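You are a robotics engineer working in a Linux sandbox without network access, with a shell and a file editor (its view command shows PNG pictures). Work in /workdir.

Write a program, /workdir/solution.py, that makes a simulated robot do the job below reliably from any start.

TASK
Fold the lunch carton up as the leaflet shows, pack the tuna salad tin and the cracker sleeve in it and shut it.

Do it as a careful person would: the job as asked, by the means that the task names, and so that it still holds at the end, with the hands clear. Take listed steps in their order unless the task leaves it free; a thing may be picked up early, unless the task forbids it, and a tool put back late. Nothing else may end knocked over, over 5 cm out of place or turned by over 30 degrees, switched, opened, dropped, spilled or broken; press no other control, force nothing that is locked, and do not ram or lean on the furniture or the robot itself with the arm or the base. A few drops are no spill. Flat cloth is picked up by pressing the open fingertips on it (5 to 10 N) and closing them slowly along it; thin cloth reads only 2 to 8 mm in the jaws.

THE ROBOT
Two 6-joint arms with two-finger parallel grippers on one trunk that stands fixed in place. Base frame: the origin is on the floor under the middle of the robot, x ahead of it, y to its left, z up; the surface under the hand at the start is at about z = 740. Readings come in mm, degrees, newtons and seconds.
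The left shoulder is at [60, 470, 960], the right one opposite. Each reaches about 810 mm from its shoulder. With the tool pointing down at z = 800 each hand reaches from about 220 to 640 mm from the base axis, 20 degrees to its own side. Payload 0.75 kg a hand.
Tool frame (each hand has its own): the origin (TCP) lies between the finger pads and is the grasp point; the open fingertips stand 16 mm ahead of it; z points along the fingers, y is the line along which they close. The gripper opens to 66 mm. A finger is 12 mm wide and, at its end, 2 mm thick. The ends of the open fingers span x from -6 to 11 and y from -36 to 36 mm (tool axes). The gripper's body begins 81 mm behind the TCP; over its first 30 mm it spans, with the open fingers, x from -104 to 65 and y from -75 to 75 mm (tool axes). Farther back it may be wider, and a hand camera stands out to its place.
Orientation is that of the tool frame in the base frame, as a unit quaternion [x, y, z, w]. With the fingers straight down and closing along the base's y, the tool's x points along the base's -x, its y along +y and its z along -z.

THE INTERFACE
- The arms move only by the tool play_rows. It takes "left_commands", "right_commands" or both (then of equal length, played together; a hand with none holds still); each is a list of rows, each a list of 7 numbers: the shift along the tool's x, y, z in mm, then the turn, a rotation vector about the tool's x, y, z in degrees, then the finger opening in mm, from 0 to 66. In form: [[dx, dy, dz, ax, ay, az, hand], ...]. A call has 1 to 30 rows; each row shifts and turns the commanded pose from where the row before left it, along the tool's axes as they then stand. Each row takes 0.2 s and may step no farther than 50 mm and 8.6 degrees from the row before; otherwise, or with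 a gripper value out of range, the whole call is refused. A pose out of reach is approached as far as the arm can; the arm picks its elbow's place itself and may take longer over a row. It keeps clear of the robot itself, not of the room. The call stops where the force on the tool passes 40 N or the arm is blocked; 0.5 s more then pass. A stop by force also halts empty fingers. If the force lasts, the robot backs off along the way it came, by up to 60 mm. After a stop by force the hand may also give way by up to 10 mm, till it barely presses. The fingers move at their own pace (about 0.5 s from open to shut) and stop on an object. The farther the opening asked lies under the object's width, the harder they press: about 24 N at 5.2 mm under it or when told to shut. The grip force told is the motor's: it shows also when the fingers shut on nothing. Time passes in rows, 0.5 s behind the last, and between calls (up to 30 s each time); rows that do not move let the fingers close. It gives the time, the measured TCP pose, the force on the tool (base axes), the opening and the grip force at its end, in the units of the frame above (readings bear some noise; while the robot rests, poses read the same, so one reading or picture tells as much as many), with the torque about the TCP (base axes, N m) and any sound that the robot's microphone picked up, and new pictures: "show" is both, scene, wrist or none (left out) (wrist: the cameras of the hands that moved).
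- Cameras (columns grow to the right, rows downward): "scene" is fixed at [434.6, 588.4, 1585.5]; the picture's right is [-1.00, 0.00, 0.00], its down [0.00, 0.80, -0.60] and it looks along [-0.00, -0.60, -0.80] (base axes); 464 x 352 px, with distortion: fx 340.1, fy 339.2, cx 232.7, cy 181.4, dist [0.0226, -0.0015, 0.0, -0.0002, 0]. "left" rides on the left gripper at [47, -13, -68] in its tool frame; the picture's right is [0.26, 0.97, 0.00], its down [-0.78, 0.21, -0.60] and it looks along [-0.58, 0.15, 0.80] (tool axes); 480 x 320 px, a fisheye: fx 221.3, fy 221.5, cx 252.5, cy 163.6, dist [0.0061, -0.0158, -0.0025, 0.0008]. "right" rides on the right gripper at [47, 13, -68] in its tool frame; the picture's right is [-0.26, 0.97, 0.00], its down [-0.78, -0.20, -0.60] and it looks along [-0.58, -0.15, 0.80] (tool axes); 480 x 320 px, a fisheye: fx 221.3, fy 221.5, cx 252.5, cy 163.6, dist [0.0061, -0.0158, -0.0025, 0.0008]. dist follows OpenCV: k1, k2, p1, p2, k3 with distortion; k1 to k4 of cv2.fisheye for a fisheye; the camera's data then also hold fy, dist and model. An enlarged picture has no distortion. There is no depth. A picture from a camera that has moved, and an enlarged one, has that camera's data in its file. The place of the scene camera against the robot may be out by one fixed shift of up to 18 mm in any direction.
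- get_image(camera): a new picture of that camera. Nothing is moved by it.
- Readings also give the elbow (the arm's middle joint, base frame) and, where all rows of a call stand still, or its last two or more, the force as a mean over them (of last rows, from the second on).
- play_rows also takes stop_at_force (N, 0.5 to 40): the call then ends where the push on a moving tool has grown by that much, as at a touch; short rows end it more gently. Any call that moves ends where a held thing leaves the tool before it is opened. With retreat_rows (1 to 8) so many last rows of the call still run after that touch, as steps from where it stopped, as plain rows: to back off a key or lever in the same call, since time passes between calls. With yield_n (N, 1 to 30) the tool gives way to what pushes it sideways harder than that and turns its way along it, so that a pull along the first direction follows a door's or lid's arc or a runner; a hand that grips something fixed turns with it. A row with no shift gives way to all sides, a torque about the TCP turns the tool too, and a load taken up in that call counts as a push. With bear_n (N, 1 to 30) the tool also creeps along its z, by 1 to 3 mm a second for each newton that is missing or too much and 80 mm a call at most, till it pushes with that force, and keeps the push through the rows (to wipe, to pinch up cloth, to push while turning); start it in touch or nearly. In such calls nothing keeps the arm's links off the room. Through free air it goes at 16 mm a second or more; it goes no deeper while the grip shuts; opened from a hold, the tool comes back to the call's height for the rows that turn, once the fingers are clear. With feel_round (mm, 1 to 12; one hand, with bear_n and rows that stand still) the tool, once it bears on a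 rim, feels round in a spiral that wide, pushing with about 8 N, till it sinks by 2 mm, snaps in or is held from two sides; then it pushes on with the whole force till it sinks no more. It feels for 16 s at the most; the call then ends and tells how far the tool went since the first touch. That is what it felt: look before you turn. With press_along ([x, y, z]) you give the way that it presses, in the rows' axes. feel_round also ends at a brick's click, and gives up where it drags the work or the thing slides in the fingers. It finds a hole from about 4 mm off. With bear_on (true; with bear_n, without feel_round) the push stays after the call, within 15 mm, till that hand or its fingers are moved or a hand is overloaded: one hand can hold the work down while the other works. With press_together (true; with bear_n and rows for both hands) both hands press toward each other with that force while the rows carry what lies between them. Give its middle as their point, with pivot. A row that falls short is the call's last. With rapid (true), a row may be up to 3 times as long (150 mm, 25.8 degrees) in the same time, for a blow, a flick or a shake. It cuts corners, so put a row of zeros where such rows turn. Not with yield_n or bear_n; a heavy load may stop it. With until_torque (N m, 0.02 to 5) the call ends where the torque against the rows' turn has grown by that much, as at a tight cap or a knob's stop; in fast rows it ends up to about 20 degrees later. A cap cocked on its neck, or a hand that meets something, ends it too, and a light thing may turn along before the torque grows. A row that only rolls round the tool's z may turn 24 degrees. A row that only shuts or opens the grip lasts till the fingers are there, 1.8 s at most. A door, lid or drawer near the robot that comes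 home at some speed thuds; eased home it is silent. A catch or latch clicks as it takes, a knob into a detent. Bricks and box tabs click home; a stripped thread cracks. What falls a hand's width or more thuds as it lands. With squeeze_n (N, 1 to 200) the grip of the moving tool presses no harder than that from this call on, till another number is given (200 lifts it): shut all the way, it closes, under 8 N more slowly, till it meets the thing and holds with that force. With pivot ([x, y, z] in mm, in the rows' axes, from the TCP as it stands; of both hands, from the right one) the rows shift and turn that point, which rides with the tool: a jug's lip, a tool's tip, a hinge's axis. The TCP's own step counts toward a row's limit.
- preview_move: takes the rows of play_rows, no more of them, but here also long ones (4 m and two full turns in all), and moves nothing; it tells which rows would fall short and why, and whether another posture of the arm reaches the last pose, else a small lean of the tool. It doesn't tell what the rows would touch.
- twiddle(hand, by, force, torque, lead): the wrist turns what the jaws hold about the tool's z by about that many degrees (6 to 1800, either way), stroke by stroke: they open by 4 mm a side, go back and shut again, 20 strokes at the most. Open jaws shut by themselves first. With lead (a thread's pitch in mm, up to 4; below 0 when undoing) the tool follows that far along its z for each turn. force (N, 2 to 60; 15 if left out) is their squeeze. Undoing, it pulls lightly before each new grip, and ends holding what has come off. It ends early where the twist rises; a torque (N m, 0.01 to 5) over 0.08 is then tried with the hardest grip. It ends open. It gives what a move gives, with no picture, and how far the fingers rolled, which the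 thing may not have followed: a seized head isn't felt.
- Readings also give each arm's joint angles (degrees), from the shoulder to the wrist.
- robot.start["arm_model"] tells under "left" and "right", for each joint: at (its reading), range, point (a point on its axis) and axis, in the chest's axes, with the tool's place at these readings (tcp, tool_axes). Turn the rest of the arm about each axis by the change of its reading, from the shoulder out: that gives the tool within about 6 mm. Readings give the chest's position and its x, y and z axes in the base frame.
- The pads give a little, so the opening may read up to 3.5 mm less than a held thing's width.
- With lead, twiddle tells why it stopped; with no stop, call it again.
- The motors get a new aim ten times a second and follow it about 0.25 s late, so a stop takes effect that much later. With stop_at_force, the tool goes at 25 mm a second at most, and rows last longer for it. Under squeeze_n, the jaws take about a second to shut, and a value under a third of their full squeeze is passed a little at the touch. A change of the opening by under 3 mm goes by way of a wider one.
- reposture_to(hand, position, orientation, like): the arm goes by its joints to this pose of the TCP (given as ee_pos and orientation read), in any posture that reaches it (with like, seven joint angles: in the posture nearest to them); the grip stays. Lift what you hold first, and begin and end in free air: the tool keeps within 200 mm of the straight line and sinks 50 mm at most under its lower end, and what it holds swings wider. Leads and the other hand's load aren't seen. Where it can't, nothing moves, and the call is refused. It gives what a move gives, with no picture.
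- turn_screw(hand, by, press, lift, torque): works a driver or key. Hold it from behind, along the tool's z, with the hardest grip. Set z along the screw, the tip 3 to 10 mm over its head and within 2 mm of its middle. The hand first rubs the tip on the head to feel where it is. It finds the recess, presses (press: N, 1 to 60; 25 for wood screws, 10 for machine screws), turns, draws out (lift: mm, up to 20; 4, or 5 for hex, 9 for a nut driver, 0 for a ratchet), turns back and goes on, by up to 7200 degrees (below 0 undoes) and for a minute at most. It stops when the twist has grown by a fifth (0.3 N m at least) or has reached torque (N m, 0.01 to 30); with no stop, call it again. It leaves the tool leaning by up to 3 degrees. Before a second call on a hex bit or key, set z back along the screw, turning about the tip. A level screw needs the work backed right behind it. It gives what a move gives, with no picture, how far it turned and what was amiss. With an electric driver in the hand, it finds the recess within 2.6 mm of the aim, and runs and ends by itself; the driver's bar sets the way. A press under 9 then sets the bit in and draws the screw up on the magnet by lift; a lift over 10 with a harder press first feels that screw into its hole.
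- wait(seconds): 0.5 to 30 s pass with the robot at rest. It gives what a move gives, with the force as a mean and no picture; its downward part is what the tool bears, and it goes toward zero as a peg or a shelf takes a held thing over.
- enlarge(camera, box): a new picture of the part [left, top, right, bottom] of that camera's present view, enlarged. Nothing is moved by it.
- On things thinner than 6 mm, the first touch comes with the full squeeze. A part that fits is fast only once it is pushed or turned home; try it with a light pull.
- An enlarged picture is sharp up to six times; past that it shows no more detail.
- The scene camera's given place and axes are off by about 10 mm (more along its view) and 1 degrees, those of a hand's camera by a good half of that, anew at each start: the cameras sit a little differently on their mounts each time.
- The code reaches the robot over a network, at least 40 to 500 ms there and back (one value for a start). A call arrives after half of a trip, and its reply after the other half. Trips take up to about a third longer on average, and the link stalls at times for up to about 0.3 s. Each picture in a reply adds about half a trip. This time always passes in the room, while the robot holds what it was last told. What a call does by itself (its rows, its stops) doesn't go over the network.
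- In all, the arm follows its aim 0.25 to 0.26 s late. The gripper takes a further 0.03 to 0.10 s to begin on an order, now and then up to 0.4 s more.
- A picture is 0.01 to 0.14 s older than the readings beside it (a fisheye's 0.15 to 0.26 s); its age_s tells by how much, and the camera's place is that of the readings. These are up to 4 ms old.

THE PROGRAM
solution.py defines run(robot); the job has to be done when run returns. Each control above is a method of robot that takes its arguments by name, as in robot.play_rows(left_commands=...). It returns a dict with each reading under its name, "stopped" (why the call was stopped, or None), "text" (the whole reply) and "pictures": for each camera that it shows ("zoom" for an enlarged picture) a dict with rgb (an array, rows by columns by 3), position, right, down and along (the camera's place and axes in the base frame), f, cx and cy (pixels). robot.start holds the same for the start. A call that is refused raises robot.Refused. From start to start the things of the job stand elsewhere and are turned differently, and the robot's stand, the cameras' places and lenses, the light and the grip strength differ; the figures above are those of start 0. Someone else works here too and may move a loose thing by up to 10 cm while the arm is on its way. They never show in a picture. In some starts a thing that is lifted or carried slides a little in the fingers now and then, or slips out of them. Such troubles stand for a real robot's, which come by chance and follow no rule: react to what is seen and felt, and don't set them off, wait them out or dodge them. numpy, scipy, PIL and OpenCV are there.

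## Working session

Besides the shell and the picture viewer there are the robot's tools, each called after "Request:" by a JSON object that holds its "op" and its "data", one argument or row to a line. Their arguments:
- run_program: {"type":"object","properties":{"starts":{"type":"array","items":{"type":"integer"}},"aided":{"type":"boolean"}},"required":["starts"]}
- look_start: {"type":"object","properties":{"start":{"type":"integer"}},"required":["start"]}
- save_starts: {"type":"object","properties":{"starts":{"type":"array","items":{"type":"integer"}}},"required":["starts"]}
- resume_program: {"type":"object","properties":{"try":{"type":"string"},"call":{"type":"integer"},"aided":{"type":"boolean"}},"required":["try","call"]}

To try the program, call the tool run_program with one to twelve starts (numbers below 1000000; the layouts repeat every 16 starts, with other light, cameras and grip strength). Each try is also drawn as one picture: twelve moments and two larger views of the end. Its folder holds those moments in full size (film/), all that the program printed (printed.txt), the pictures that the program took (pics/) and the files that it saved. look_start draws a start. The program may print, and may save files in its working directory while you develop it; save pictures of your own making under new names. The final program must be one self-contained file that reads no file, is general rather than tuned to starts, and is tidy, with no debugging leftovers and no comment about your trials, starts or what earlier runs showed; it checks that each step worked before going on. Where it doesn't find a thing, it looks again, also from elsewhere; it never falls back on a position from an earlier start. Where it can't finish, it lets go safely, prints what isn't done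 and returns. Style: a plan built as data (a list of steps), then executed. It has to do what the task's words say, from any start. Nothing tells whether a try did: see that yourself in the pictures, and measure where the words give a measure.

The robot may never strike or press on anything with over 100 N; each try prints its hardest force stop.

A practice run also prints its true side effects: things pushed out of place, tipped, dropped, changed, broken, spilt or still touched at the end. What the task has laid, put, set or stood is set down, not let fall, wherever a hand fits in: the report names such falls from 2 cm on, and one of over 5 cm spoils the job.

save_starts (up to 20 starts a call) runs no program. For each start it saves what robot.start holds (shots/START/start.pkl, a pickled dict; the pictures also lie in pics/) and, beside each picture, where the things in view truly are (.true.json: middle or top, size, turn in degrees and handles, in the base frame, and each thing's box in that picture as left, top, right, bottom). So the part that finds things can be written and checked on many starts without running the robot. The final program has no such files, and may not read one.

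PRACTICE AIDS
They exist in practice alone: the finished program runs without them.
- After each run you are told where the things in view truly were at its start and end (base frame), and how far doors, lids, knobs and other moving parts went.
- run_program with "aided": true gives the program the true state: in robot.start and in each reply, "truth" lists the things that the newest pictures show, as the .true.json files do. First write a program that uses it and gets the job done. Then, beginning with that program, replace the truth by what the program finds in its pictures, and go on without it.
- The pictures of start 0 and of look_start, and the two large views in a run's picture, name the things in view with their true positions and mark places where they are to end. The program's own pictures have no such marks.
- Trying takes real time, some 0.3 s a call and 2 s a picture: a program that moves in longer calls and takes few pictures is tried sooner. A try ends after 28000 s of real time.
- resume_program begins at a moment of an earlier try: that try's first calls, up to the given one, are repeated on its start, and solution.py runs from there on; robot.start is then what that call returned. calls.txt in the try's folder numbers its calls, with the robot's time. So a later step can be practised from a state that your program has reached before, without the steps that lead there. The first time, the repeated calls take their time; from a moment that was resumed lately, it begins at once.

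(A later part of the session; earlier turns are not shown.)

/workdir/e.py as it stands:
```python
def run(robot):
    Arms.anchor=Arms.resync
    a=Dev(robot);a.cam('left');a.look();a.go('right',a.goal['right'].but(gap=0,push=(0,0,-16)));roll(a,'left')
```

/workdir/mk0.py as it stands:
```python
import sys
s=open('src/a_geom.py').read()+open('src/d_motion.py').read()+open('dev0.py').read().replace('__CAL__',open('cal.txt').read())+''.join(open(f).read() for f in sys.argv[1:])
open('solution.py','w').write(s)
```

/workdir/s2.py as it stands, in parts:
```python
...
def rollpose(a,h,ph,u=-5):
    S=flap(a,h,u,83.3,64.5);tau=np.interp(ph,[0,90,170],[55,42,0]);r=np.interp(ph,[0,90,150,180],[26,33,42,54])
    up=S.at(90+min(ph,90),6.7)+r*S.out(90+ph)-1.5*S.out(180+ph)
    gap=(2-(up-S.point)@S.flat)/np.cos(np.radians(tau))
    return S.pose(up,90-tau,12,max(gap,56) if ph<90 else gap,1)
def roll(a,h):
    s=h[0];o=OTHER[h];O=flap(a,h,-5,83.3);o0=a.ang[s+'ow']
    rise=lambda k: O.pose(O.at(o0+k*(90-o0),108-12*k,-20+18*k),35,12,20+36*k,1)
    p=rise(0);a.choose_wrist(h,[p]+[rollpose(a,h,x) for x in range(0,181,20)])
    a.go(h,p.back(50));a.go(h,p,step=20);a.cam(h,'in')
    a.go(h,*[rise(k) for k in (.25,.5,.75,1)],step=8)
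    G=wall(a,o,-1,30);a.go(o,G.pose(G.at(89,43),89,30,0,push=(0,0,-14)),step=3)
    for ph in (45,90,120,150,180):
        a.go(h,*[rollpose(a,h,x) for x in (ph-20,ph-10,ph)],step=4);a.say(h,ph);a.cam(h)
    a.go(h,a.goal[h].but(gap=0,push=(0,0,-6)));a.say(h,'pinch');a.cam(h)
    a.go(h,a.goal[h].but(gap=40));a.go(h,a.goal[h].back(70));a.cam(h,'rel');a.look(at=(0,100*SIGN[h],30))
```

Request:
{"op": "resume_program", "data": {
  "try": "032_start0",
  "call": 133,
  "aided": true
}}

```text
start 0: the program ran to its end; ended at 303 s after 25 calls; force stops 0; side effects: lunch carton front is still touched; lunch carton left inner is still touched; picture: runs/034_start0/film.png
truly, at the start (base frame, mm): lunch carton middle [382.0, -1.0, 741.0], turned -92.0 degrees; tuna salad tin middle [433.0, 342.0, 749.0], turned -69.0 degrees; lunch carton inside top [386.0, -1.0, 743.0], turned -92.0 degrees; cracker sleeve middle [360.0, -313.0, 749.0], turned -81.0 degrees; lunch carton left front ear middle [306.0, 102.0, 741.0], turned to -0.0 degrees (shut 90.0, open 0.0); lunch carton left outer wall middle [386.0, 114.0, 741.0], turned to -0.0 degrees (shut 90.0, open 0.0); lunch carton left wall top middle [387.0, 148.0, 741.0], turned to -0.0 degrees (shut 90.0, open 0.0); lunch carton left inner wall middle [388.0, 182.0, 741.0], turned to -0.0 degrees (shut 90.0, open 0.0); lunch carton right wall top middle [377.0, -151.0, 741.0], turned to -0.0 degrees (shut 90.0, open 0.0); lunch carton right front ear middle [300.0, -100.0, 741.0], turned to -0.0 degrees (shut 90.0, open 0.0); lunch carton right inner wall middle [376.0, -185.0, 741.0], turned to -0.0 degrees (shut 90.0, open 0.0); lunch carton right outer wall middle [378.0, -116.0,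 741.0], turned to -0.0 degrees (shut 90.0, open 0.0); lunch carton front wall middle [302.0, 1.0, 741.0], turned to 0.0 degrees (shut 90.0, open 0.0); lunch carton left back ear middle [464.0, 97.0, 741.0], turned to 0.0 degrees (shut 90.0, open 0.0); lunch carton right back ear middle [458.0, -105.0, 741.0], turned to 0.0 degrees (shut 90.0, open 0.0); lunch carton back wall middle [463.0, -4.0, 741.0], turned to -0.0 degrees (shut 90.0, open 0.0)
truly, at the end (base frame, mm): lunch carton middle [386.0, -7.0, 742.0], turned -90.0 degrees; tuna salad tin middle [433.0, 342.0, 749.0], turned -69.0 degrees; lunch carton inside top [390.0, -7.0, 743.0], turned -90.0 degrees; cracker sleeve middle [360.0, -313.0, 749.0], turned -81.0 degrees; lunch carton left inner wall middle [386.0, 77.0, 811.0], turned to 45.7 degrees (shut 90.0, open 0.0); lunch carton front wall middle [337.0, -7.0, 773.0], turned to 88.9 degrees (shut 90.0, open 0.0); lunch carton left wall top middle [386.0, 108.0, 799.0], turned to 58.4 degrees (shut 90.0, open 0.0); lunch carton right front ear middle [356.0, -94.0, 772.0], turned to 69.1 degrees (shut 90.0, open 0.0); lunch carton left front ear middle [358.0, 75.0, 772.0], turned to 86.1 degrees (shut 90.0, open 0.0); lunch carton left outer wall middle [386.0, 93.0, 769.0], turned to 58.8 degrees (shut 90.0, open 0.0); lunch carton left back ear middle [428.0, 79.0, 777.0], turned to 74.1 degrees (shut 90.0, open 0.0); lunch carton right back ear middle [428.0, -94.0, 777.0], turned to 69.0 degrees (shut 90.0, open 0.0); lunch carton right outer wall middle [386.0, -122.0, 742.0], turned to 0.7 degrees (shut 90.0, open 0.0); lunch carton left lid wing middle [477.0, 88.0, 843.0], turned to 0.1 degrees (shut 90.0, open 0.0); lunch carton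 back wall middle [447.0, -7.0, 771.0], turned to 67.4 degrees (shut 90.0, open 0.0); lunch carton right wall top middle [386.0, -156.0, 742.0], turned to 0.7 degrees (shut 90.0, open 0.0)
truly, parts that move: lunch carton left front ear turns from 90 (shut) to 0 (open) degrees: -0 at the start, -0 to 90 on the way, 86.1 at the end; lunch carton left outer wall turns from 90 (shut) to 0 (open) degrees: -0 at the start, -0 to 90.4 on the way, 58.8 at the end; lunch carton left wall top turns from 90 (shut) to 0 (open) degrees: -0 at the start, -0 to 90.2 on the way, 58.4 at the end; lunch carton left inner wall turns from 90 (shut) to 0 (open) degrees: -0 at the start, -0 to 76.8 on the way, 45.7 at the end; lunch carton right wall top turns from 90 (shut) to 0 (open) degrees: -0 at the start, -0 to 0.7 on the way, 0.7 at the end; lunch carton right front ear turns from 90 (shut) to 0 (open) degrees: -0 at the start, -0 to 69.2 on the way, 69.1 at the end; lunch carton right inner wall turns from 90 (shut) to 0 (open) degrees: -0 at the start, -0 to -0 on the way, -0 at the end; lunch carton right outer wall turns from 90 (shut) to 0 (open) degrees: -0 at the start, -0 to 0.7 on the way, 0.7 at the end
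  LOOK  [385.8  -5. ] 0.2 0 B=69 F=76 lbe=70 lfe=72 liw=1 low=39 lwt=1 rbe=69 rfe=69 rwt=1
  LOOK  [385.8  -5. ] 0.2 0 B=69 F=76 lbe=70 lfe=72 liw=1 low=39 lwt=1 rbe=69 rfe=69 rwt=1
  LOOK in [385.8  -5. ] 0.2 0 B=69 F=69 lbe=70 lfe=72 liw=1 low=39 lwt=1 rbe=69 rfe=69 rwt=1
l 45 t 287.5 at [-4.4 80.9 71.2] miss [0.6 3.6 1. ] F [-3.6  5.7  2.5] g 56.4
  LOOK  [386.   -5.3] 0.1 0 B=69 F=87 lbe=90 lfe=90 liw=12 low=90 lwt=29 rbe=69 rfe=69
l 90 t 290.0 at [-4.3 67.1 49.5] miss [0.6 2.7 2.3] F [-3.6  5.6  3.8] g 56.4
  LOOK  [386.   -5.7] 0.1 0 B=69 F=88 lbe=90 lfe=90 liw=12 low=90 lwt=75 rbe=69 rfe=69
l 120 t 294.0 at [-4.3 66.1 40.4] miss [0.7 1.7 3.7] F [-3.3  5.3  4. ] g 44.8
  LOOK  [386.   -5.8] 0.0 0 B=68 F=88 lbe=89 lfe=89 liw=23 low=89 lwt=90 rbe=69 rfe=69
l 150 t 296.8 at [-4.7 69.2 30.8] miss [ 0.3 -0.6  4.8] F [-3.3  6.3  3.3] g 31.6
  LOOK  [386.   -6.3] -0.1 0 B=68 F=89 lbe=89 lfe=89 liw=56 low=89 lwt=90 rbe=69 rfe=69
l 180 t 298.9 at [-4.7 74.1 27.3] miss [ 0.3 -6.1 16.8] F [-2.6  1.1 17.6] g 19.1
  LOOK  [386.2  -6.8] -0.2 0 B=68 F=89 lbe=90 lfe=89 liw=74 low=89 lwt=90 rbe=69 rfe=69 row=1 rwt=1
l pinch t 300.0 at [-4.6 75.1 27.4] miss [ 0.7 -5.6 16.9] F [-0.3 -1.  21.9] g 18.6
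  LOOK  [386.2  -6.8] -0.2 0 B=67 F=89 lbe=89 lfe=89 liw=77 low=89 lwt=88 rbe=69 rfe=69 row=1 rwt=1
  LOOK rel [386.   -6.8] 0.0 0 B=67 F=89 lbe=74 lfe=86 liw=46 low=59 lwt=58 rbe=69 rfe=69 row=1 rwt=1
  LOOK  [386.   -6.8] 0.0 0 B=67 F=89 lbe=74 lfe=86 liw=46 low=59 lwt=58 rbe=69 rfe=69 row=1 rwt=1
```

```bash
cd /workdir && sed -i 's/r=np.interp(ph,\[0,90,150,180\],\[26,33,42,54\])/r=np.interp(ph,[0,90,155,170,180],[28,37,47,43,42])/; s/for ph in (45,90,120,150,180):/for ph in (45,90,120,155,180):/; s/    a.go(h,a.goal\[h\].but(gap=0,push=(0,0,-6)));a.say/    a.go(h,a.goal[h].but(gap=0));a.cam(h);a.go(h,a.goal[h].but(gap=0,push=(0,0,-8)));a.say/' s2.py; python3 mk0.py s2.py e.py
```

```text
(no output)
```

Request:
{"op": "resume_program", "data": {
  "try": "032_start0",
  "call": 133,
  "aided": true
}}

```text
start 0: the program ran to its end; ended at 304 s after 27 calls; force stops 0; side effects: lunch carton front is still touched; picture: runs/035_start0/film.png
truly, at the start (base frame, mm): lunch carton middle [382.0, -1.0, 741.0], turned -92.0 degrees; tuna salad tin middle [433.0, 342.0, 749.0], turned -69.0 degrees; lunch carton inside top [386.0, -1.0, 743.0], turned -92.0 degrees; cracker sleeve middle [360.0, -313.0, 749.0], turned -81.0 degrees; lunch carton left front ear middle [306.0, 102.0, 741.0], turned to -0.0 degrees (shut 90.0, open 0.0); lunch carton left outer wall middle [386.0, 114.0, 741.0], turned to -0.0 degrees (shut 90.0, open 0.0); lunch carton left wall top middle [387.0, 148.0, 741.0], turned to -0.0 degrees (shut 90.0, open 0.0); lunch carton left inner wall middle [388.0, 182.0, 741.0], turned to -0.0 degrees (shut 90.0, open 0.0); lunch carton right wall top middle [377.0, -151.0, 741.0], turned to -0.0 degrees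 (shut 90.0, open 0.0); lunch carton right front ear middle [300.0, -100.0, 741.0], turned to -0.0 degrees (shut 90.0, open 0.0); lunch carton right inner wall middle [376.0, -185.0, 741.0], turned to -0.0 degrees (shut 90.0, open 0.0); lunch carton right outer wall middle [378.0, -116.0, 741.0], turned to -0.0 degrees (shut 90.0, open 0.0); lunch carton front wall middle [302.0, 1.0, 741.0], turned to 0.0 degrees (shut 90.0, open 0.0); lunch carton left back ear middle [464.0, 97.0, 741.0], turned to 0.0 degrees (shut 90.0, open 0.0); lunch carton right back ear middle [458.0, -105.0, 741.0], turned to 0.0 degrees (shut 90.0, open 0.0); lunch carton back wall middle [463.0, -4.0, 741.0], turned to -0.0 degrees (shut 90.0, open 0.0)
truly, at the end (base frame, mm): lunch carton middle [386.0, -7.0, 742.0], turned -90.0 degrees; tuna salad tin middle [433.0, 342.0, 749.0], turned -69.0 degrees; lunch carton inside top [390.0, -7.0, 743.0], turned -90.0 degrees; cracker sleeve middle [360.0, -313.0, 749.0], turned -81.0 degrees; lunch carton front wall middle [337.0, -7.0, 773.0], turned to 89.0 degrees (shut 90.0, open 0.0); lunch carton left inner wall middle [386.0, 86.0, 807.0], turned to 60.1 degrees (shut 90.0, open 0.0); lunch carton right front ear middle [357.0, -94.0, 772.0], turned to 69.1 degrees (shut 90.0, open 0.0); lunch carton left wall top middle [386.0, 116.0, 794.0], turned to 49.3 degrees (shut 90.0, open 0.0); lunch carton left front ear middle [358.0, 75.0, 772.0], turned to 85.1 degrees (shut 90.0, open 0.0); lunch carton left outer wall middle [386.0, 97.0, 766.0], turned to 50.7 degrees (shut 90.0, open 0.0); lunch carton left back ear middle [428.0, 80.0, 777.0], turned to 70.1 degrees (shut 90.0, open 0.0); lunch carton right back ear middle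 [428.0, -94.0, 777.0], turned to 69.0 degrees (shut 90.0, open 0.0); lunch carton right outer wall middle [386.0, -122.0, 742.0], turned to 0.5 degrees (shut 90.0, open 0.0); lunch carton left lid wing middle [476.0, 88.0, 844.0], turned to 0.1 degrees (shut 90.0, open 0.0); lunch carton back wall middle [447.0, -7.0, 771.0], turned to 67.9 degrees (shut 90.0, open 0.0); lunch carton right wall top middle [386.0, -157.0, 742.0], turned to 0.7 degrees (shut 90.0, open 0.0)
truly, parts that move: lunch carton left front ear turns from 90 (shut) to 0 (open) degrees: -0 at the start, -0 to 90.1 on the way, 85.1 at the end; lunch carton left outer wall turns from 90 (shut) to 0 (open) degrees: -0 at the start, -0 to 90.4 on the way, 50.7 at the end; lunch carton left wall top turns from 90 (shut) to 0 (open) degrees: -0 at the start, -0 to 87.2 on the way, 49.3 at the end; lunch carton left inner wall turns from 90 (shut) to 0 (open) degrees: -0 at the start, -0 to 108.9 on the way, 60.1 at the end; lunch carton right wall top turns from 90 (shut) to 0 (open) degrees: -0 at the start, -0 to 0.7 on the way, 0.7 at the end; lunch carton right front ear turns from 90 (shut) to 0 (open) degrees: -0 at the start, -0 to 69.1 on the way, 69.1 at the end; lunch carton right inner wall turns from 90 (shut) to 0 (open) degrees: -0 at the start, -0 to -0 on the way, -0 at the end; lunch carton right outer wall turns from 90 (shut) to 0 (open) degrees: -0 at the start, -0 to 0.5 on the way, 0.5 at the end
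  LOOK  [385.8  -5. ] 0.2 0 B=69 F=76 lbe=70 lfe=72 liw=1 low=39 lwt=1 rbe=69 rfe=69 rwt=1
  LOOK  [385.8  -5. ] 0.2 0 B=69 F=76 lbe=70 lfe=72 liw=1 low=39 lwt=1 rbe=69 rfe=69 rwt=1
  LOOK in [385.8  -5. ] 0.2 0 B=69 F=69 lbe=70 lfe=72 liw=1 low=39 lwt=1 rbe=69 rfe=69 rwt=1
l 45 t 287.3 at [-4.5 79.2 73.4] miss [0.4 4.  1.1] F [-3.9  5.2  2.6] g 56.3
  LOOK  [386.   -5.3] 0.1 0 B=69 F=87 lbe=90 lfe=90 liw=12 low=90 lwt=28 rbe=69 rfe=69
l 90 t 290.5 at [-4.1 64.5 49. ] miss [0.9 2.  3.5] F [-2.2  5.9  3.7] g 61.2
  LOOK  [386.   -5.7] 0.1 0 B=69 F=88 lbe=90 lfe=90 liw=12 low=90 lwt=74 rbe=69 rfe=69
l 120 t 294.0 at [-4.8 62.8 37. ] miss [0.2 0.3 3.3] F [-3.3  6.   4.3] g 50.9
  LOOK  [386.  -6.] 0.0 0 B=68 F=88 lbe=90 lfe=90 liw=28 low=90 lwt=87 rbe=69 rfe=69
l 155 t 296.8 at [-6.9 69.1 24.5] miss [-1.9 -1.3  4.1] F [-3.5  5.5  3. ] g 31.0
  LOOK  [386.   -6.8] 0.0 0 B=68 F=89 lbe=89 lfe=89 liw=67 low=90 lwt=86 rbe=69 rfe=69 rwt=1
l 180 t 298.5 at [-5.8 79.2 26.1] miss [-0.8 -1.   3.6] F [  6.9 -10.4  -3.9] g 10.3
  LOOK  [386.2  -7. ] -0.2 0 B=68 F=89 lbe=89 lfe=90 liw=109 low=90 lwt=70 rbe=69 rfe=69 rwt=1
  LOOK  [386.2  -7. ] -0.2 0 B=68 F=89 lbe=89 lfe=90 liw=108 low=90 lwt=72 rbe=69 rfe=69 rwt=1
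l pinch t 301.1 at [-7.2 80.2 25.7] miss [-1.7 -0.1  3.2] F [ 5.3 -7.8  2.2] g 8.4
  LOOK  [386.  -7.] 0.0 0 B=68 F=89 lbe=89 lfe=90 liw=108 low=90 lwt=72 rbe=69 rfe=69 rwt=1
  LOOK rel [386.   -6.8] 0.0 0 B=68 F=89 lbe=70 lfe=85 liw=60 low=51 lwt=49 rbe=69 rfe=69 rwt=1
  LOOK  [386.   -6.8] 0.0 0 B=68 F=89 lbe=70 lfe=85 liw=60 low=51 lwt=49 rbe=69 rfe=69 rwt=1
```

```bash
cd /workdir && ls && cat src/a_geom.py src/b_carton.py
```

```text
cal.txt
cal_out.pkl
dev0.py
e.py
e_back.py
e_ears.py
e_roll.py
e_side.py
g1.py
geo.py
lastrun.sh
lib0.py
lib1.py
mk0.py
mont.py
pics
runs
s1.py
s2.py
shots
solution.py
src
start0
t1.py
t2.py
t3.py
t4.py
t5.py
t6.py
t7.py
tools.py
v
vis0.py
import cv2
import numpy as np
from scipy.spatial.transform import Rotation

TABLE = 740.0
HANDS = ("left", "right")
SIGN = {"left": 1, "right": -1}
OTHER = {"left": "right", "right": "left"}
X, Y, Z = np.eye(3)


# ---------------------------------------------------------------- geometry

def turn(axis, degrees):
    """Rotation matrix about a unit axis."""
    return cv2.Rodrigues(np.asarray(axis, float) * np.radians(degrees))[0]


def rotvec(matrix):
    """Rotation vector of a matrix, in degrees."""
    return Rotation.from_matrix(matrix).as_rotvec(degrees=True)


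def unit(vector):
    return vector / (np.linalg.norm(vector, axis=-1, keepdims=True) + 1e-12)


def aim(azimuth, tilt, roll=0.0):
    """Tool axes with the fingers tilted from straight down toward an azimuth."""
    return turn(Z, azimuth) @ turn(Y, 180 - tilt) @ turn(Z, roll)


# -------------------------------------------------------------- kinematics

UPPER_ARM, FOREARM, HAND = np.array([59.55, 0.0, 300.0]), 300.0, 199.7
JOINT_RANGE = np.array([[-175, 175], [-104, 70], [2, 178], [-175, 175], [-105, 126], [-175, 175]])


def shoulder(hand):
    return np.array([60.0, 470.0 * SIGN[hand], 960.0])


def forward(hand, q):
    """TCP, tool axes, and a point and an axis for each joint."""
    base = turn(Z, q[0])
    elbow = shoulder(hand) + base @ turn(Y, q[1]) @ UPPER_ARM
    fore = base @ turn(Y, q[1] + q[2] - 90) @ turn(X, q[3])
    wrist = elbow + FOREARM * fore[:, 0]
    tool = fore @ turn(Y, q[4]) @ turn(X, q[5]) @ turn(Y, 90)
    points = np.array([shoulder(hand), shoulder(hand), elbow, wrist, wrist, wrist])
    axes = np.array([Z, base[:, 1], base[:, 1], fore[:, 0], fore[:, 1], tool[:, 2]])
    return wrist + HAND * tool[:, 2], tool, points, axes


def inverse(hand, tcp, tool, forearm_roll=0.0):
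    """Joint angles with the forearm rolled nearest to the given angle, or None if out of reach."""
    d = tcp - HAND * tool[:, 2] - shoulder(hand)
    upper, far = np.linalg.norm(UPPER_ARM), np.linalg.norm(d)
    if far > upper + FOREARM - 2:
        return None
    rise = np.arcsin(d[2] / far)
    at_shoulder = np.arccos((upper ** 2 + far ** 2 - FOREARM ** 2) / (2 * upper * far))
    at_wrist = np.arccos((FOREARM ** 2 + far ** 2 - upper ** 2) / (2 * FOREARM * far))
    swing = np.degrees(np.arctan2(d[1], d[0]))
    lift = np.degrees(np.arctan2(UPPER_ARM[2], UPPER_ARM[0]) - rise - at_shoulder)
    dip = np.degrees(at_wrist - rise)
    m = (turn(Z, swing) @ turn(Y, dip)).T @ tool @ turn(Y, -90)
    wrist = np.degrees([np.arctan2(m[1, 0], -m[2, 0]), np.arccos(np.clip(m[0, 0], -1, 1)),
                        np.arctan2(m[0, 1], m[0, 2])])
    if abs(wrist[0] - forearm_roll) > 90:
        wrist = (wrist * [1, -1, 1] + [0, 180, 0]) % 360 - 180
    return np.array([swing, lift, dip + 90 - lift, *wrist])


def joints_of(reply, hand):
    """The read joint angles, counted the same way round for both arms."""
    q = np.array(reply[hand + "_joint angles"], float)[[0, 1, 3, 4, 5, 6]]
    q[[0, 3, 5]] *= -SIGN[hand]
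    return q


def pose_of(reply, hand):
    return (np.array(reply[hand + "_ee_pos"], float),
            Rotation.from_quat(reply[hand + "_orientation"]).as_matrix())


# ------------------------------------------------------------ carton model
# Carton frame: u toward the lid, v to the left, z up from the table, origin under the floor's middle.

HALF_CARD = 1.45
WALL_U, SIDE_V, EAR_V, WING_V, WALL_HEIGHT = 48.9, 83.3, 80.0, 72.0, 63.5


def carton_panels():
    """For each panel: parent, a point of its crease, the crease's axis and its flat outline."""
    def both_sides(half):
        return half + [(u, -v) for u, v in reversed(half)]

    panels = {
        "floor": (None, (0, 0), Y, both_sides([(-48.9, 83.3), (48.9, 83.3)])),
        "front": ("floor", (-48.9, 0), Y, both_sides(
            [(-101, 3), (-105.5, 9), (-111.1, 10.5), (-111.1, 80), (-48.9, 80)])),
        "back": ("floor", (48.9, 0), -Y, both_sides([(48.9, 80), (112.4, 80)])),
        "lid": ("back", (112.4, 0), -Y, both_sides([(112.4, 72), (206.4, 72)])),
        "tuck": ("lid", (206.4, 0), -Y, both_sides(
            [(206.4, 67.5), (241, 67.4), (249.2, 65.7), (256.1, 61.1), (261, 54.3), (263.1, 46)])),
    }
    ear = [(52.3, 80), (52.5, 120), (56, 124.1), (94, 124.1), (108.4, 99), (109.8, 80)]
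    for side, s in SIGN.items():
        flaps = {
            "front ear": ("front", 80, [(-u, v) for u, v in ear]),
            "back ear": ("back", 80, ear),
            "outer": ("floor", 83.3, [(-48.9, 83.3), (-49.6, 88), (-50.2, 146.4),
                                      (50.2, 146.4), (49.6, 88), (48.9, 83.3)]),
            "top": (side + " outer", 146.4, [(-46, 146.4), (-46, 153.1), (46, 153.1), (46, 146.4)]),
            "inner": (side + " top", 153.1, [(-46, 153.1), (-43.5, 212.3), (-11, 212.3), (-9, 215),
                                             (9, 215), (11, 212.3), (43.5, 212.3), (46, 153.1)]),
            "wing": ("lid", 72, [(115, 72), (117, 84), (123.7, 97), (137, 112.1),
                                 (154.5, 125.2), (181, 125.2), (200, 72)]),
        }
        for name, (parent, crease, outline) in flaps.items():
            panels[side + " " + name] = (parent, (0, s * crease), s * X, [(u, s * v) for u, v in outline])
    return panels


PANELS = carton_panels()
NAMES = list(PANELS)
PARENT = [NAMES.index(p[0]) if p[0] else -1 for p in PANELS.values()]
CREASE_POINT = np.array([[*p[1], HALF_CARD] for p in PANELS.values()])
CREASE_AXIS = np.array([p[2] for p in PANELS.values()])


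def blank_cells(flat):
    """Row and column of flat points in the half-millimetre map of the blank."""
    cell = np.clip(np.rint((np.asarray(flat)[..., :2] + [150, 250]) * 2), 0, 999).astype(np.int32)
    return cell[..., 1], cell[..., 0]


def blank_map():
    """Map of the flat blank that holds each panel's number plus one."""
    labels = np.zeros((1000, 1000), np.uint8)
    for k, panel in enumerate(PANELS.values()):
        cv2.fillPoly(labels, [np.stack(blank_cells(panel[3])[::-1], 1)], k + 1)
    return labels


def carried_by():
    """Entry [k, j] tells whether folding crease j moves panel k."""
    table = np.eye(len(NAMES))
    for k, parent in enumerate(PARENT[1:], 1):
        table[k] += table[parent]
    return table


BLANK = blank_map()
CARRIED = carried_by()


def edge_samples():
    """Points along the panels' outlines: panel, flat place, tangent, outward normal, neighbour."""
    lines = []
    for k, panel in enumerate(PANELS.values()):
        outline = np.array(panel[3], np.float32)
        if cv2.contourArea(outline, True) < 0:
            outline = outline[::-1]
        lines += [(k, a, b, False) for a, b in zip(outline, np.roll(outline, -1, 0))]
    for s in (1, -1):
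        lines += [(0, s * np.array([10.5, 74.3]), s * np.array([-10.5, 74.3]), True),
                  (0, s * np.array([-10.5, 79.1]), s * np.array([10.5, 79.1]), True)]
    samples = []
    for k, a, b, slot in lines:
        length, along = np.linalg.norm(b - a), unit(b - a)
        out = np.array([along[1], -along[0]])
        for s in np.linspace(2.5, length - 2.5, int(length / 4)) if length > 7 else ():
            point = a + s * along
            beside = -1 if slot else int(BLANK[blank_cells(point + 1.1 * out)]) - 1
            samples.append((k, [*point, HALF_CARD], [*along, 0], [*out, 0], beside))
    return [np.array(column) for column in zip(*samples)]


EDGE_PANEL, EDGE_POINT, EDGE_ALONG, EDGE_OUT, EDGE_BESIDE = edge_samples()


def panel_frames(angles, axes=np.eye(3), origin=np.zeros(3)):
    """Rotation and shift that take each panel from the flat blank to its folded place."""
    folds = Rotation.from_rotvec(CREASE_AXIS * np.radians(angles)[:, None]).as_matrix()
    rotations, shifts = [axes], [origin]
    for k, parent in enumerate(PARENT[1:], 1):
        rotations.append(rotations[parent] @ folds[k])
        shifts.append(shifts[parent] + (rotations[parent] - rotations[k]) @ CREASE_POINT[k])
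    return np.array(rotations), np.array(shifts)


def hidden_by_card(points, owners, eye, rotations, shifts):
    """Whether a panel other than its owner lies between each point and the eye."""
    start = (points[None] - shifts[:, None]) @ rotations
    ray = unit(eye - points)[None] @ rotations
    far = (HALF_CARD - start[..., 2]) / np.where(abs(ray[..., 2]) < 1e-6, 1e-6, ray[..., 2])
    panel = np.arange(len(NAMES))[:, None]
    hit = BLANK[blank_cells(start + far[..., None] * ray)] == panel + 1
    return (hit & (far > 1.0) & (panel != owners[None])).any(0)
```

```bash
cd /workdir && cat src/d_motion.py && cat dev0.py mk0.py
```

```text
# ------------------------------------------------------------------ motion

FINGERTIP = np.array([2.0, 0.0, 16.0])
JOINT_LAG = np.array([0.25, 0.65, 0.41, 0.18, 0.05, 0.4])      # degrees that friction holds a joint back
JOINT_SAG = np.array([0.0, 0.17, 0.25, 0.9, 0.45, 0.0])        # degrees per N m of the arm's own weight
JOINT_STIFFNESS = np.array([1.7, 4.6, 4.1, 1.6, 1.7, 0.18])    # N m per degree
OPEN = 66.0


def sag(hand, q):
    """How far the joints droop under the arm's weight."""
    _, axes, points, joint_axes = forward(hand, q)
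    torques = np.cross(joint_axes, points[3] + 47 * axes[:, 2] - points) @ (-9.3 * Z)
    torques[1] += np.cross(joint_axes[1], points[2] - points[1]) @ (-8.9 * Z)
    return JOINT_SAG * torques / 1000


class Trouble(Exception):
    """A step could not be carried out."""


class Pose:
    """Point between the fingertips, tool axes, finger opening and the force to push with."""

    def __init__(self, tip, axes, gap, push=(0, 0, 0)):
        self.tip, self.axes, self.gap, self.push = np.array(tip, float), axes, gap, np.array(push, float)

    def but(self, shift=(0, 0, 0), gap=None, push=(0, 0, 0)):
        return Pose(self.tip + shift, self.axes, self.gap if gap is None else gap, push)

    def back(self, distance, gap=None):
        return self.but(-distance * self.axes[:, 2], gap)


class Arms:
    """Moves the fingertips to true poses, allowing for the arms' errors and their joints' lag."""

    def __init__(self, robot, model):
        self.robot, self.model, self.reply = robot, model, robot.start
        self.command, self.aimed, self.lead, self.goal, self.roll = {}, {}, {}, {}, {}
        self.gap = {hand: min(OPEN, robot.start[hand + "_finger_gap"]) for hand in HANDS}
        self.heard = ""
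        for hand in HANDS:
            self.anchor(hand)

    def joints(self, hand):
        return joints_of(self.reply, hand)

    def pose(self, hand):
        tcp, axes = self.model.tool(hand, self.joints(hand))
        return Pose(tcp + axes @ FINGERTIP, axes, self.reply[hand + "_finger_gap"])

    def force(self, hand):
        return np.array(self.reply[hand + "_contact_force"], float)

    def resync(self, hand):
        q = self.joints(hand)
        self.command[hand] = forward(hand, q - sag(hand, q))[:2]
        self.aimed[hand], self.lead[hand] = q, np.zeros(6)
        self.goal[hand] = self.pose(hand).but(gap=self.gap[hand])

    def anchor(self, hand):
        """In free air: commands the present pose outright, so that later rows count from a known one."""
        self.resync(hand)
        self.command[hand] = pose_of(self.reply, hand)
        self.reply = self.robot.reposture_to(
            hand=hand, position=list(self.reply[hand + "_ee_pos"]),
            orientation=list(self.reply[hand + "_orientation"]), like=list(self.reply[hand + "_joint angles"]))

    def joints_for(self, hand, pose, roll):
        q = self.model.joints_for(hand, pose.tip - pose.axes @ FINGERTIP, pose.axes, roll)
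        return None if q is None or (q < JOINT_RANGE[:, 0]).any() or (q > JOINT_RANGE[:, 1]).any() else q

    def solve(self, hand, pose):
        roll = self.roll.get(hand, self.aimed[hand][3])
        q = self.joints_for(hand, pose, roll)
        if q is None:
            raise Trouble(f"the {hand} hand can't reach {pose.tip.round()}")
        return q

    def choose_wrist(self, hand, poses):
        """Of the wrist's two postures, sets the one for the next move that runs best through these poses."""
        options = []
        for roll in (-90, 90):
            track = [self.aimed[hand]]
            for pose in poses:
                q = self.joints_for(hand, pose, track[-1][3] if len(track) > 1 else roll)
                if q is None or len(track) > 1 and abs(q - track[-1]).max() > 180:
                    break
                track.append(q)
            else:
                strain = np.maximum(abs(np.array(track[1:])[:, [3, 5]]) - 120, 0).max()
                options.append((abs(track[1] - track[0]).max() + 6 * strain, track[1][3]))
        if not options:
            raise Trouble(f"the {hand} hand can't work at {poses[-1].tip.round()}")
        self.roll[hand] = min(options)[1]

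    def row(self, hand, q, pose):
        """The row that commands these joint angles, plus what it takes to push as the pose asks."""
        tcp, axes, points, joint_axes = forward(hand, q)
        torques = np.cross(joint_axes, tcp + axes @ FINGERTIP - points) @ pose.push / 1000
        tcp, axes = forward(hand, q + self.lead[hand] - sag(hand, q) + torques / JOINT_STIFFNESS)[:2]
        last_tcp, last_axes = self.command[hand]
        self.command[hand], self.aimed[hand] = (tcp, axes), q
        self.goal[hand], self.gap[hand] = pose, pose.gap
        return [float(x) for x in (*((tcp - last_tcp) @ last_axes), *rotvec(last_axes.T @ axes), pose.gap)]

    def row_count(self, hand, end, step):
        swing = abs(self.solve(hand, end) - self.aimed[hand]).max()
        turned = np.linalg.norm(rotvec(self.goal[hand].axes.T @ end.axes))
        far = np.linalg.norm(end.tip - self.goal[hand].tip)
        return int(max(far / step, turned / 7, swing / 7)) + 1

    def rows_to(self, hand, end, count):
        """Rows that take the tip along a straight line while the joints turn evenly."""
        start, first, last = self.goal[hand], self.aimed[hand], self.solve(hand, end)
        rows = []
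        for s in np.arange(1, count + 1) / count:
            tip, q = start.tip + s * (end.tip - start.tip), first + s * (last - first)
            for _ in range(4):
                tcp, axes = self.model.tool(hand, q)
                points, joint_axes = forward(hand, q)[2:]
                levers = np.cross(joint_axes[:3], tip - points[:3]).T
                q[:3] += np.degrees(np.linalg.solve(levers, tip - tcp - axes @ FINGERTIP))
            pose = Pose(tip, axes, end.gap, start.push + s * (end.push - start.push))
            self.lead[hand] = np.clip(self.lead[hand] + 4 * (q - self.aimed[hand]), -JOINT_LAG, JOINT_LAG)
            rows.append(self.row(hand, q, pose))
        return rows

    def play(self, rows, **options):
        """Plays rows for one hand or both; tells whether they ran to their end."""
        for first in range(0, len(next(iter(rows.values()))), 30):
            part = {hand + "_commands": rows[hand][first:first + 30] for hand in rows}
            size = np.array(list(part.values()))
            rapid = (np.linalg.norm(size[..., :3], axis=-1).max() > 49
                     or np.linalg.norm(size[..., 3:6], axis=-1).max() > 8.5)
            self.reply = self.robot.play_rows(**part, **options, **({"rapid": True} if rapid else {}))
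            self.heard += self.reply["text"]
            if self.reply["stopped"] or "out of reach" in self.reply["text"]:
                for hand in HANDS:
                    self.resync(hand)
                return False
        return True

    def move(self, paths, step=35.0, **options):
        """Moves hands through their poses, the n-th poses of both together, by step mm a row."""
        rows = {hand: [] for hand in paths}
        for n in range(max(map(len, paths.values()))):
            ends = {hand: path[min(n, len(path) - 1)] for hand, path in paths.items()}
            count = max(self.row_count(hand, end, step) for hand, end in ends.items())
            for hand, end in ends.items():
                rows[hand] += self.rows_to(hand, end, count)
                self.roll.pop(hand, None)
        if not self.play(rows, **options):
            return False
        for hand in paths:
            if abs(self.joints(hand)[3] - self.aimed[hand][3]) > 45:
                print("BRANCH", hand, self.joints(hand), self.aimed[hand])
        return True

    def go(self, hand, *poses, **options):
        return self.move({hand: poses}, **options)

    def miss(self, hand):
        return self.pose(hand).tip - self.goal[hand].tip

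    def settle(self, hand, within=1.0, tries=3):
        """Nudges a free hand on until it reads at its goal."""
        for _ in range(tries):
            if np.linalg.norm(self.miss(hand)) < within:
                break
            error = self.aimed[hand] - self.joints(hand)
            onward = np.sign(error) == np.sign(self.lead[hand])
            turning = ~onward & (abs(error) > 0.12)
            self.lead[hand] += error * onward
            self.lead[hand][turning] = (np.sign(error) * JOINT_LAG)[turning]
            self.play({hand: [self.row(hand, self.aimed[hand], self.goal[hand])]})

np.set_printoptions(precision=1,suppress=True,linewidth=200)
CAL=__CAL__
def proj(c,P):
    d=np.array(P,float)-c['position']; x,y,z=d@c['right'],d@c['down'],d@c['along']
    return c['cx']+c['f']*x/z,c['cy']+c['f']*y/z
SH={'front wall':'F','back wall':'B','lid':'L','tuck flap':'T'}
def short(n):
    n=n.replace('lunch carton ','');return SH.get(n) or ''.join(w[0] for w in n.split())
class Fixed:
    def __init__(s,st): s.c={h:np.array(CAL[st,h]) for h in HANDS}
    def tool(s,h,q):
        t,R=forward(h,q+s.c[h][:6])[:2];return t+s.c[h][12:],R
    def joints_for(s,h,t,R,r):
        q=inverse(h,t-s.c[h][12:],R,r);return None if q is None else q-s.c[h][:6]
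class Dev(Arms):
    def __init__(s,robot,st=0):
        super().__init__(robot,Fixed(st));s.T={};s.ang={};s.note(robot.start)
        if 'scene' not in robot.start.get('pictures',{}): s.note(robot.get_image(camera='scene'))
    def note(s,r):
        if 'scene' in r.get('pictures',{}): s.sc=r['pictures']['scene']
        T={t['name']:t for t in r.get('truth',[])};s.T.update(T)
        for n,t in T.items():
            if 'now' in t: s.ang[short(n)]=t['now']
        M={'front wall':(-48.9,0),'back wall':(48.9,0),'left outer wall':(0,83.3),'right outer wall':(0,-83.3)}
        a=[complex(*v) for k,v in M.items() if 'lunch carton '+k in T];b=[complex(*T['lunch carton '+k]['pivot'][:2]) for k in M if 'lunch carton '+k in T]
        if 'lunch carton' in T:
            t=T['lunch carton'];a+=[30,-30];b+=[complex(*t['centre'][:2])+k*np.exp(1j*np.radians(t['yaw']+90)) for k in (30,-30)]
            if hasattr(s,'yaw') and abs((t['yaw']+90-s.yaw+180)%360-180)>90: b[-2:]=b[-2:][::-1]
        if len(a)>1:
            a=np.array(a);b=np.array(b);w=((b-b.mean())*(a-a.mean()).conj()).sum();w/=abs(w);o=b.mean()-w*a.mean()
            s.c=np.array([o.real,o.imag,740]);s.yaw=np.degrees(np.angle(w))
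        return r
    def W(s,u,v,z): return s.c+turn(Z,s.yaw)@[u,v,z]
    def C(s,p): return (p-s.c)@turn(Z,s.yaw)
    def P(s,p,o,gap=0,f=0,push=(0,0,0)):
        R=turn(Z,s.yaw)@(aim(*o) if np.ndim(o)==1 else o)
        return Pose(s.W(*p)-R[:,1]*f*gap/2,R,gap,turn(Z,s.yaw)@push)
    def play(s,rows,**o):
        ok=super().play(rows,**o)
        extra=[l for l in s.reply['text'].split('\n') if not l.startswith(('time','left_','right_','chest')) and 'joints allow' not in l and 'stops so' not in l]
        if extra: print('  TEXT',extra)
        return ok
    def say(s,h,tag=''):
        print(h[0],tag,'t',s.reply['time'],'at',s.C(s.pose(h).tip),'miss',s.miss(h),'F',s.force(h),'g',s.reply[h+'_finger_gap'])
    def look(s,tag='',at=(20,0,40),w=75):
        x,y=proj(s.sc,s.W(*at));s.tell(s.note(s.robot.enlarge(camera='scene',box=[x-w,y-w*.76,x+w,y+w*.76])),tag)
    def cam(s,h,tag=''): s.tell(s.note(s.robot.get_image(camera=h)),tag)
    def tell(s,r,tag):
        print('  LOOK',tag,s.c[:2],round(s.yaw,1),s.T['lunch carton']['tilt'],' '.join(sorted(f"{short(t['name'])}={t['now']:.0f}" for t in r.get('truth',[]) if 'now' in t and abs(t['now'])>.6)))
    def zoom(s,h,at,w=40):
        c=s.note(s.robot.get_image(camera=h))['pictures'][h];k=s.model.c[h];t,R=s.model.tool(h,s.joints(h));t0,R0=pose_of(s.reply,h)
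        d=R0@((s.W(*at)-t)@R-k[6:9])+t0-c['position'];x,y,z=d@c['right'],d@c['down'],d@c['along'];r=np.hypot(x,y);th=np.arctan2(r,z)
        x,y=c['cx']+c['f']*th*x/r,c['cy']+c['f']*th*y/r;print('zoom',x,y)
        s.tell(s.note(s.robot.enlarge(camera=h,box=[max(x-w,0),max(y-w*.7,0),min(x+w,479),min(y+w*.7,319)])),'')
import sys
s=open('src/a_geom.py').read()+open('src/d_motion.py').read()+open('dev0.py').read().replace('__CAL__',open('cal.txt').read())+''.join(open(f).read() for f in sys.argv[1:])
open('solution.py','w').write(s)
```

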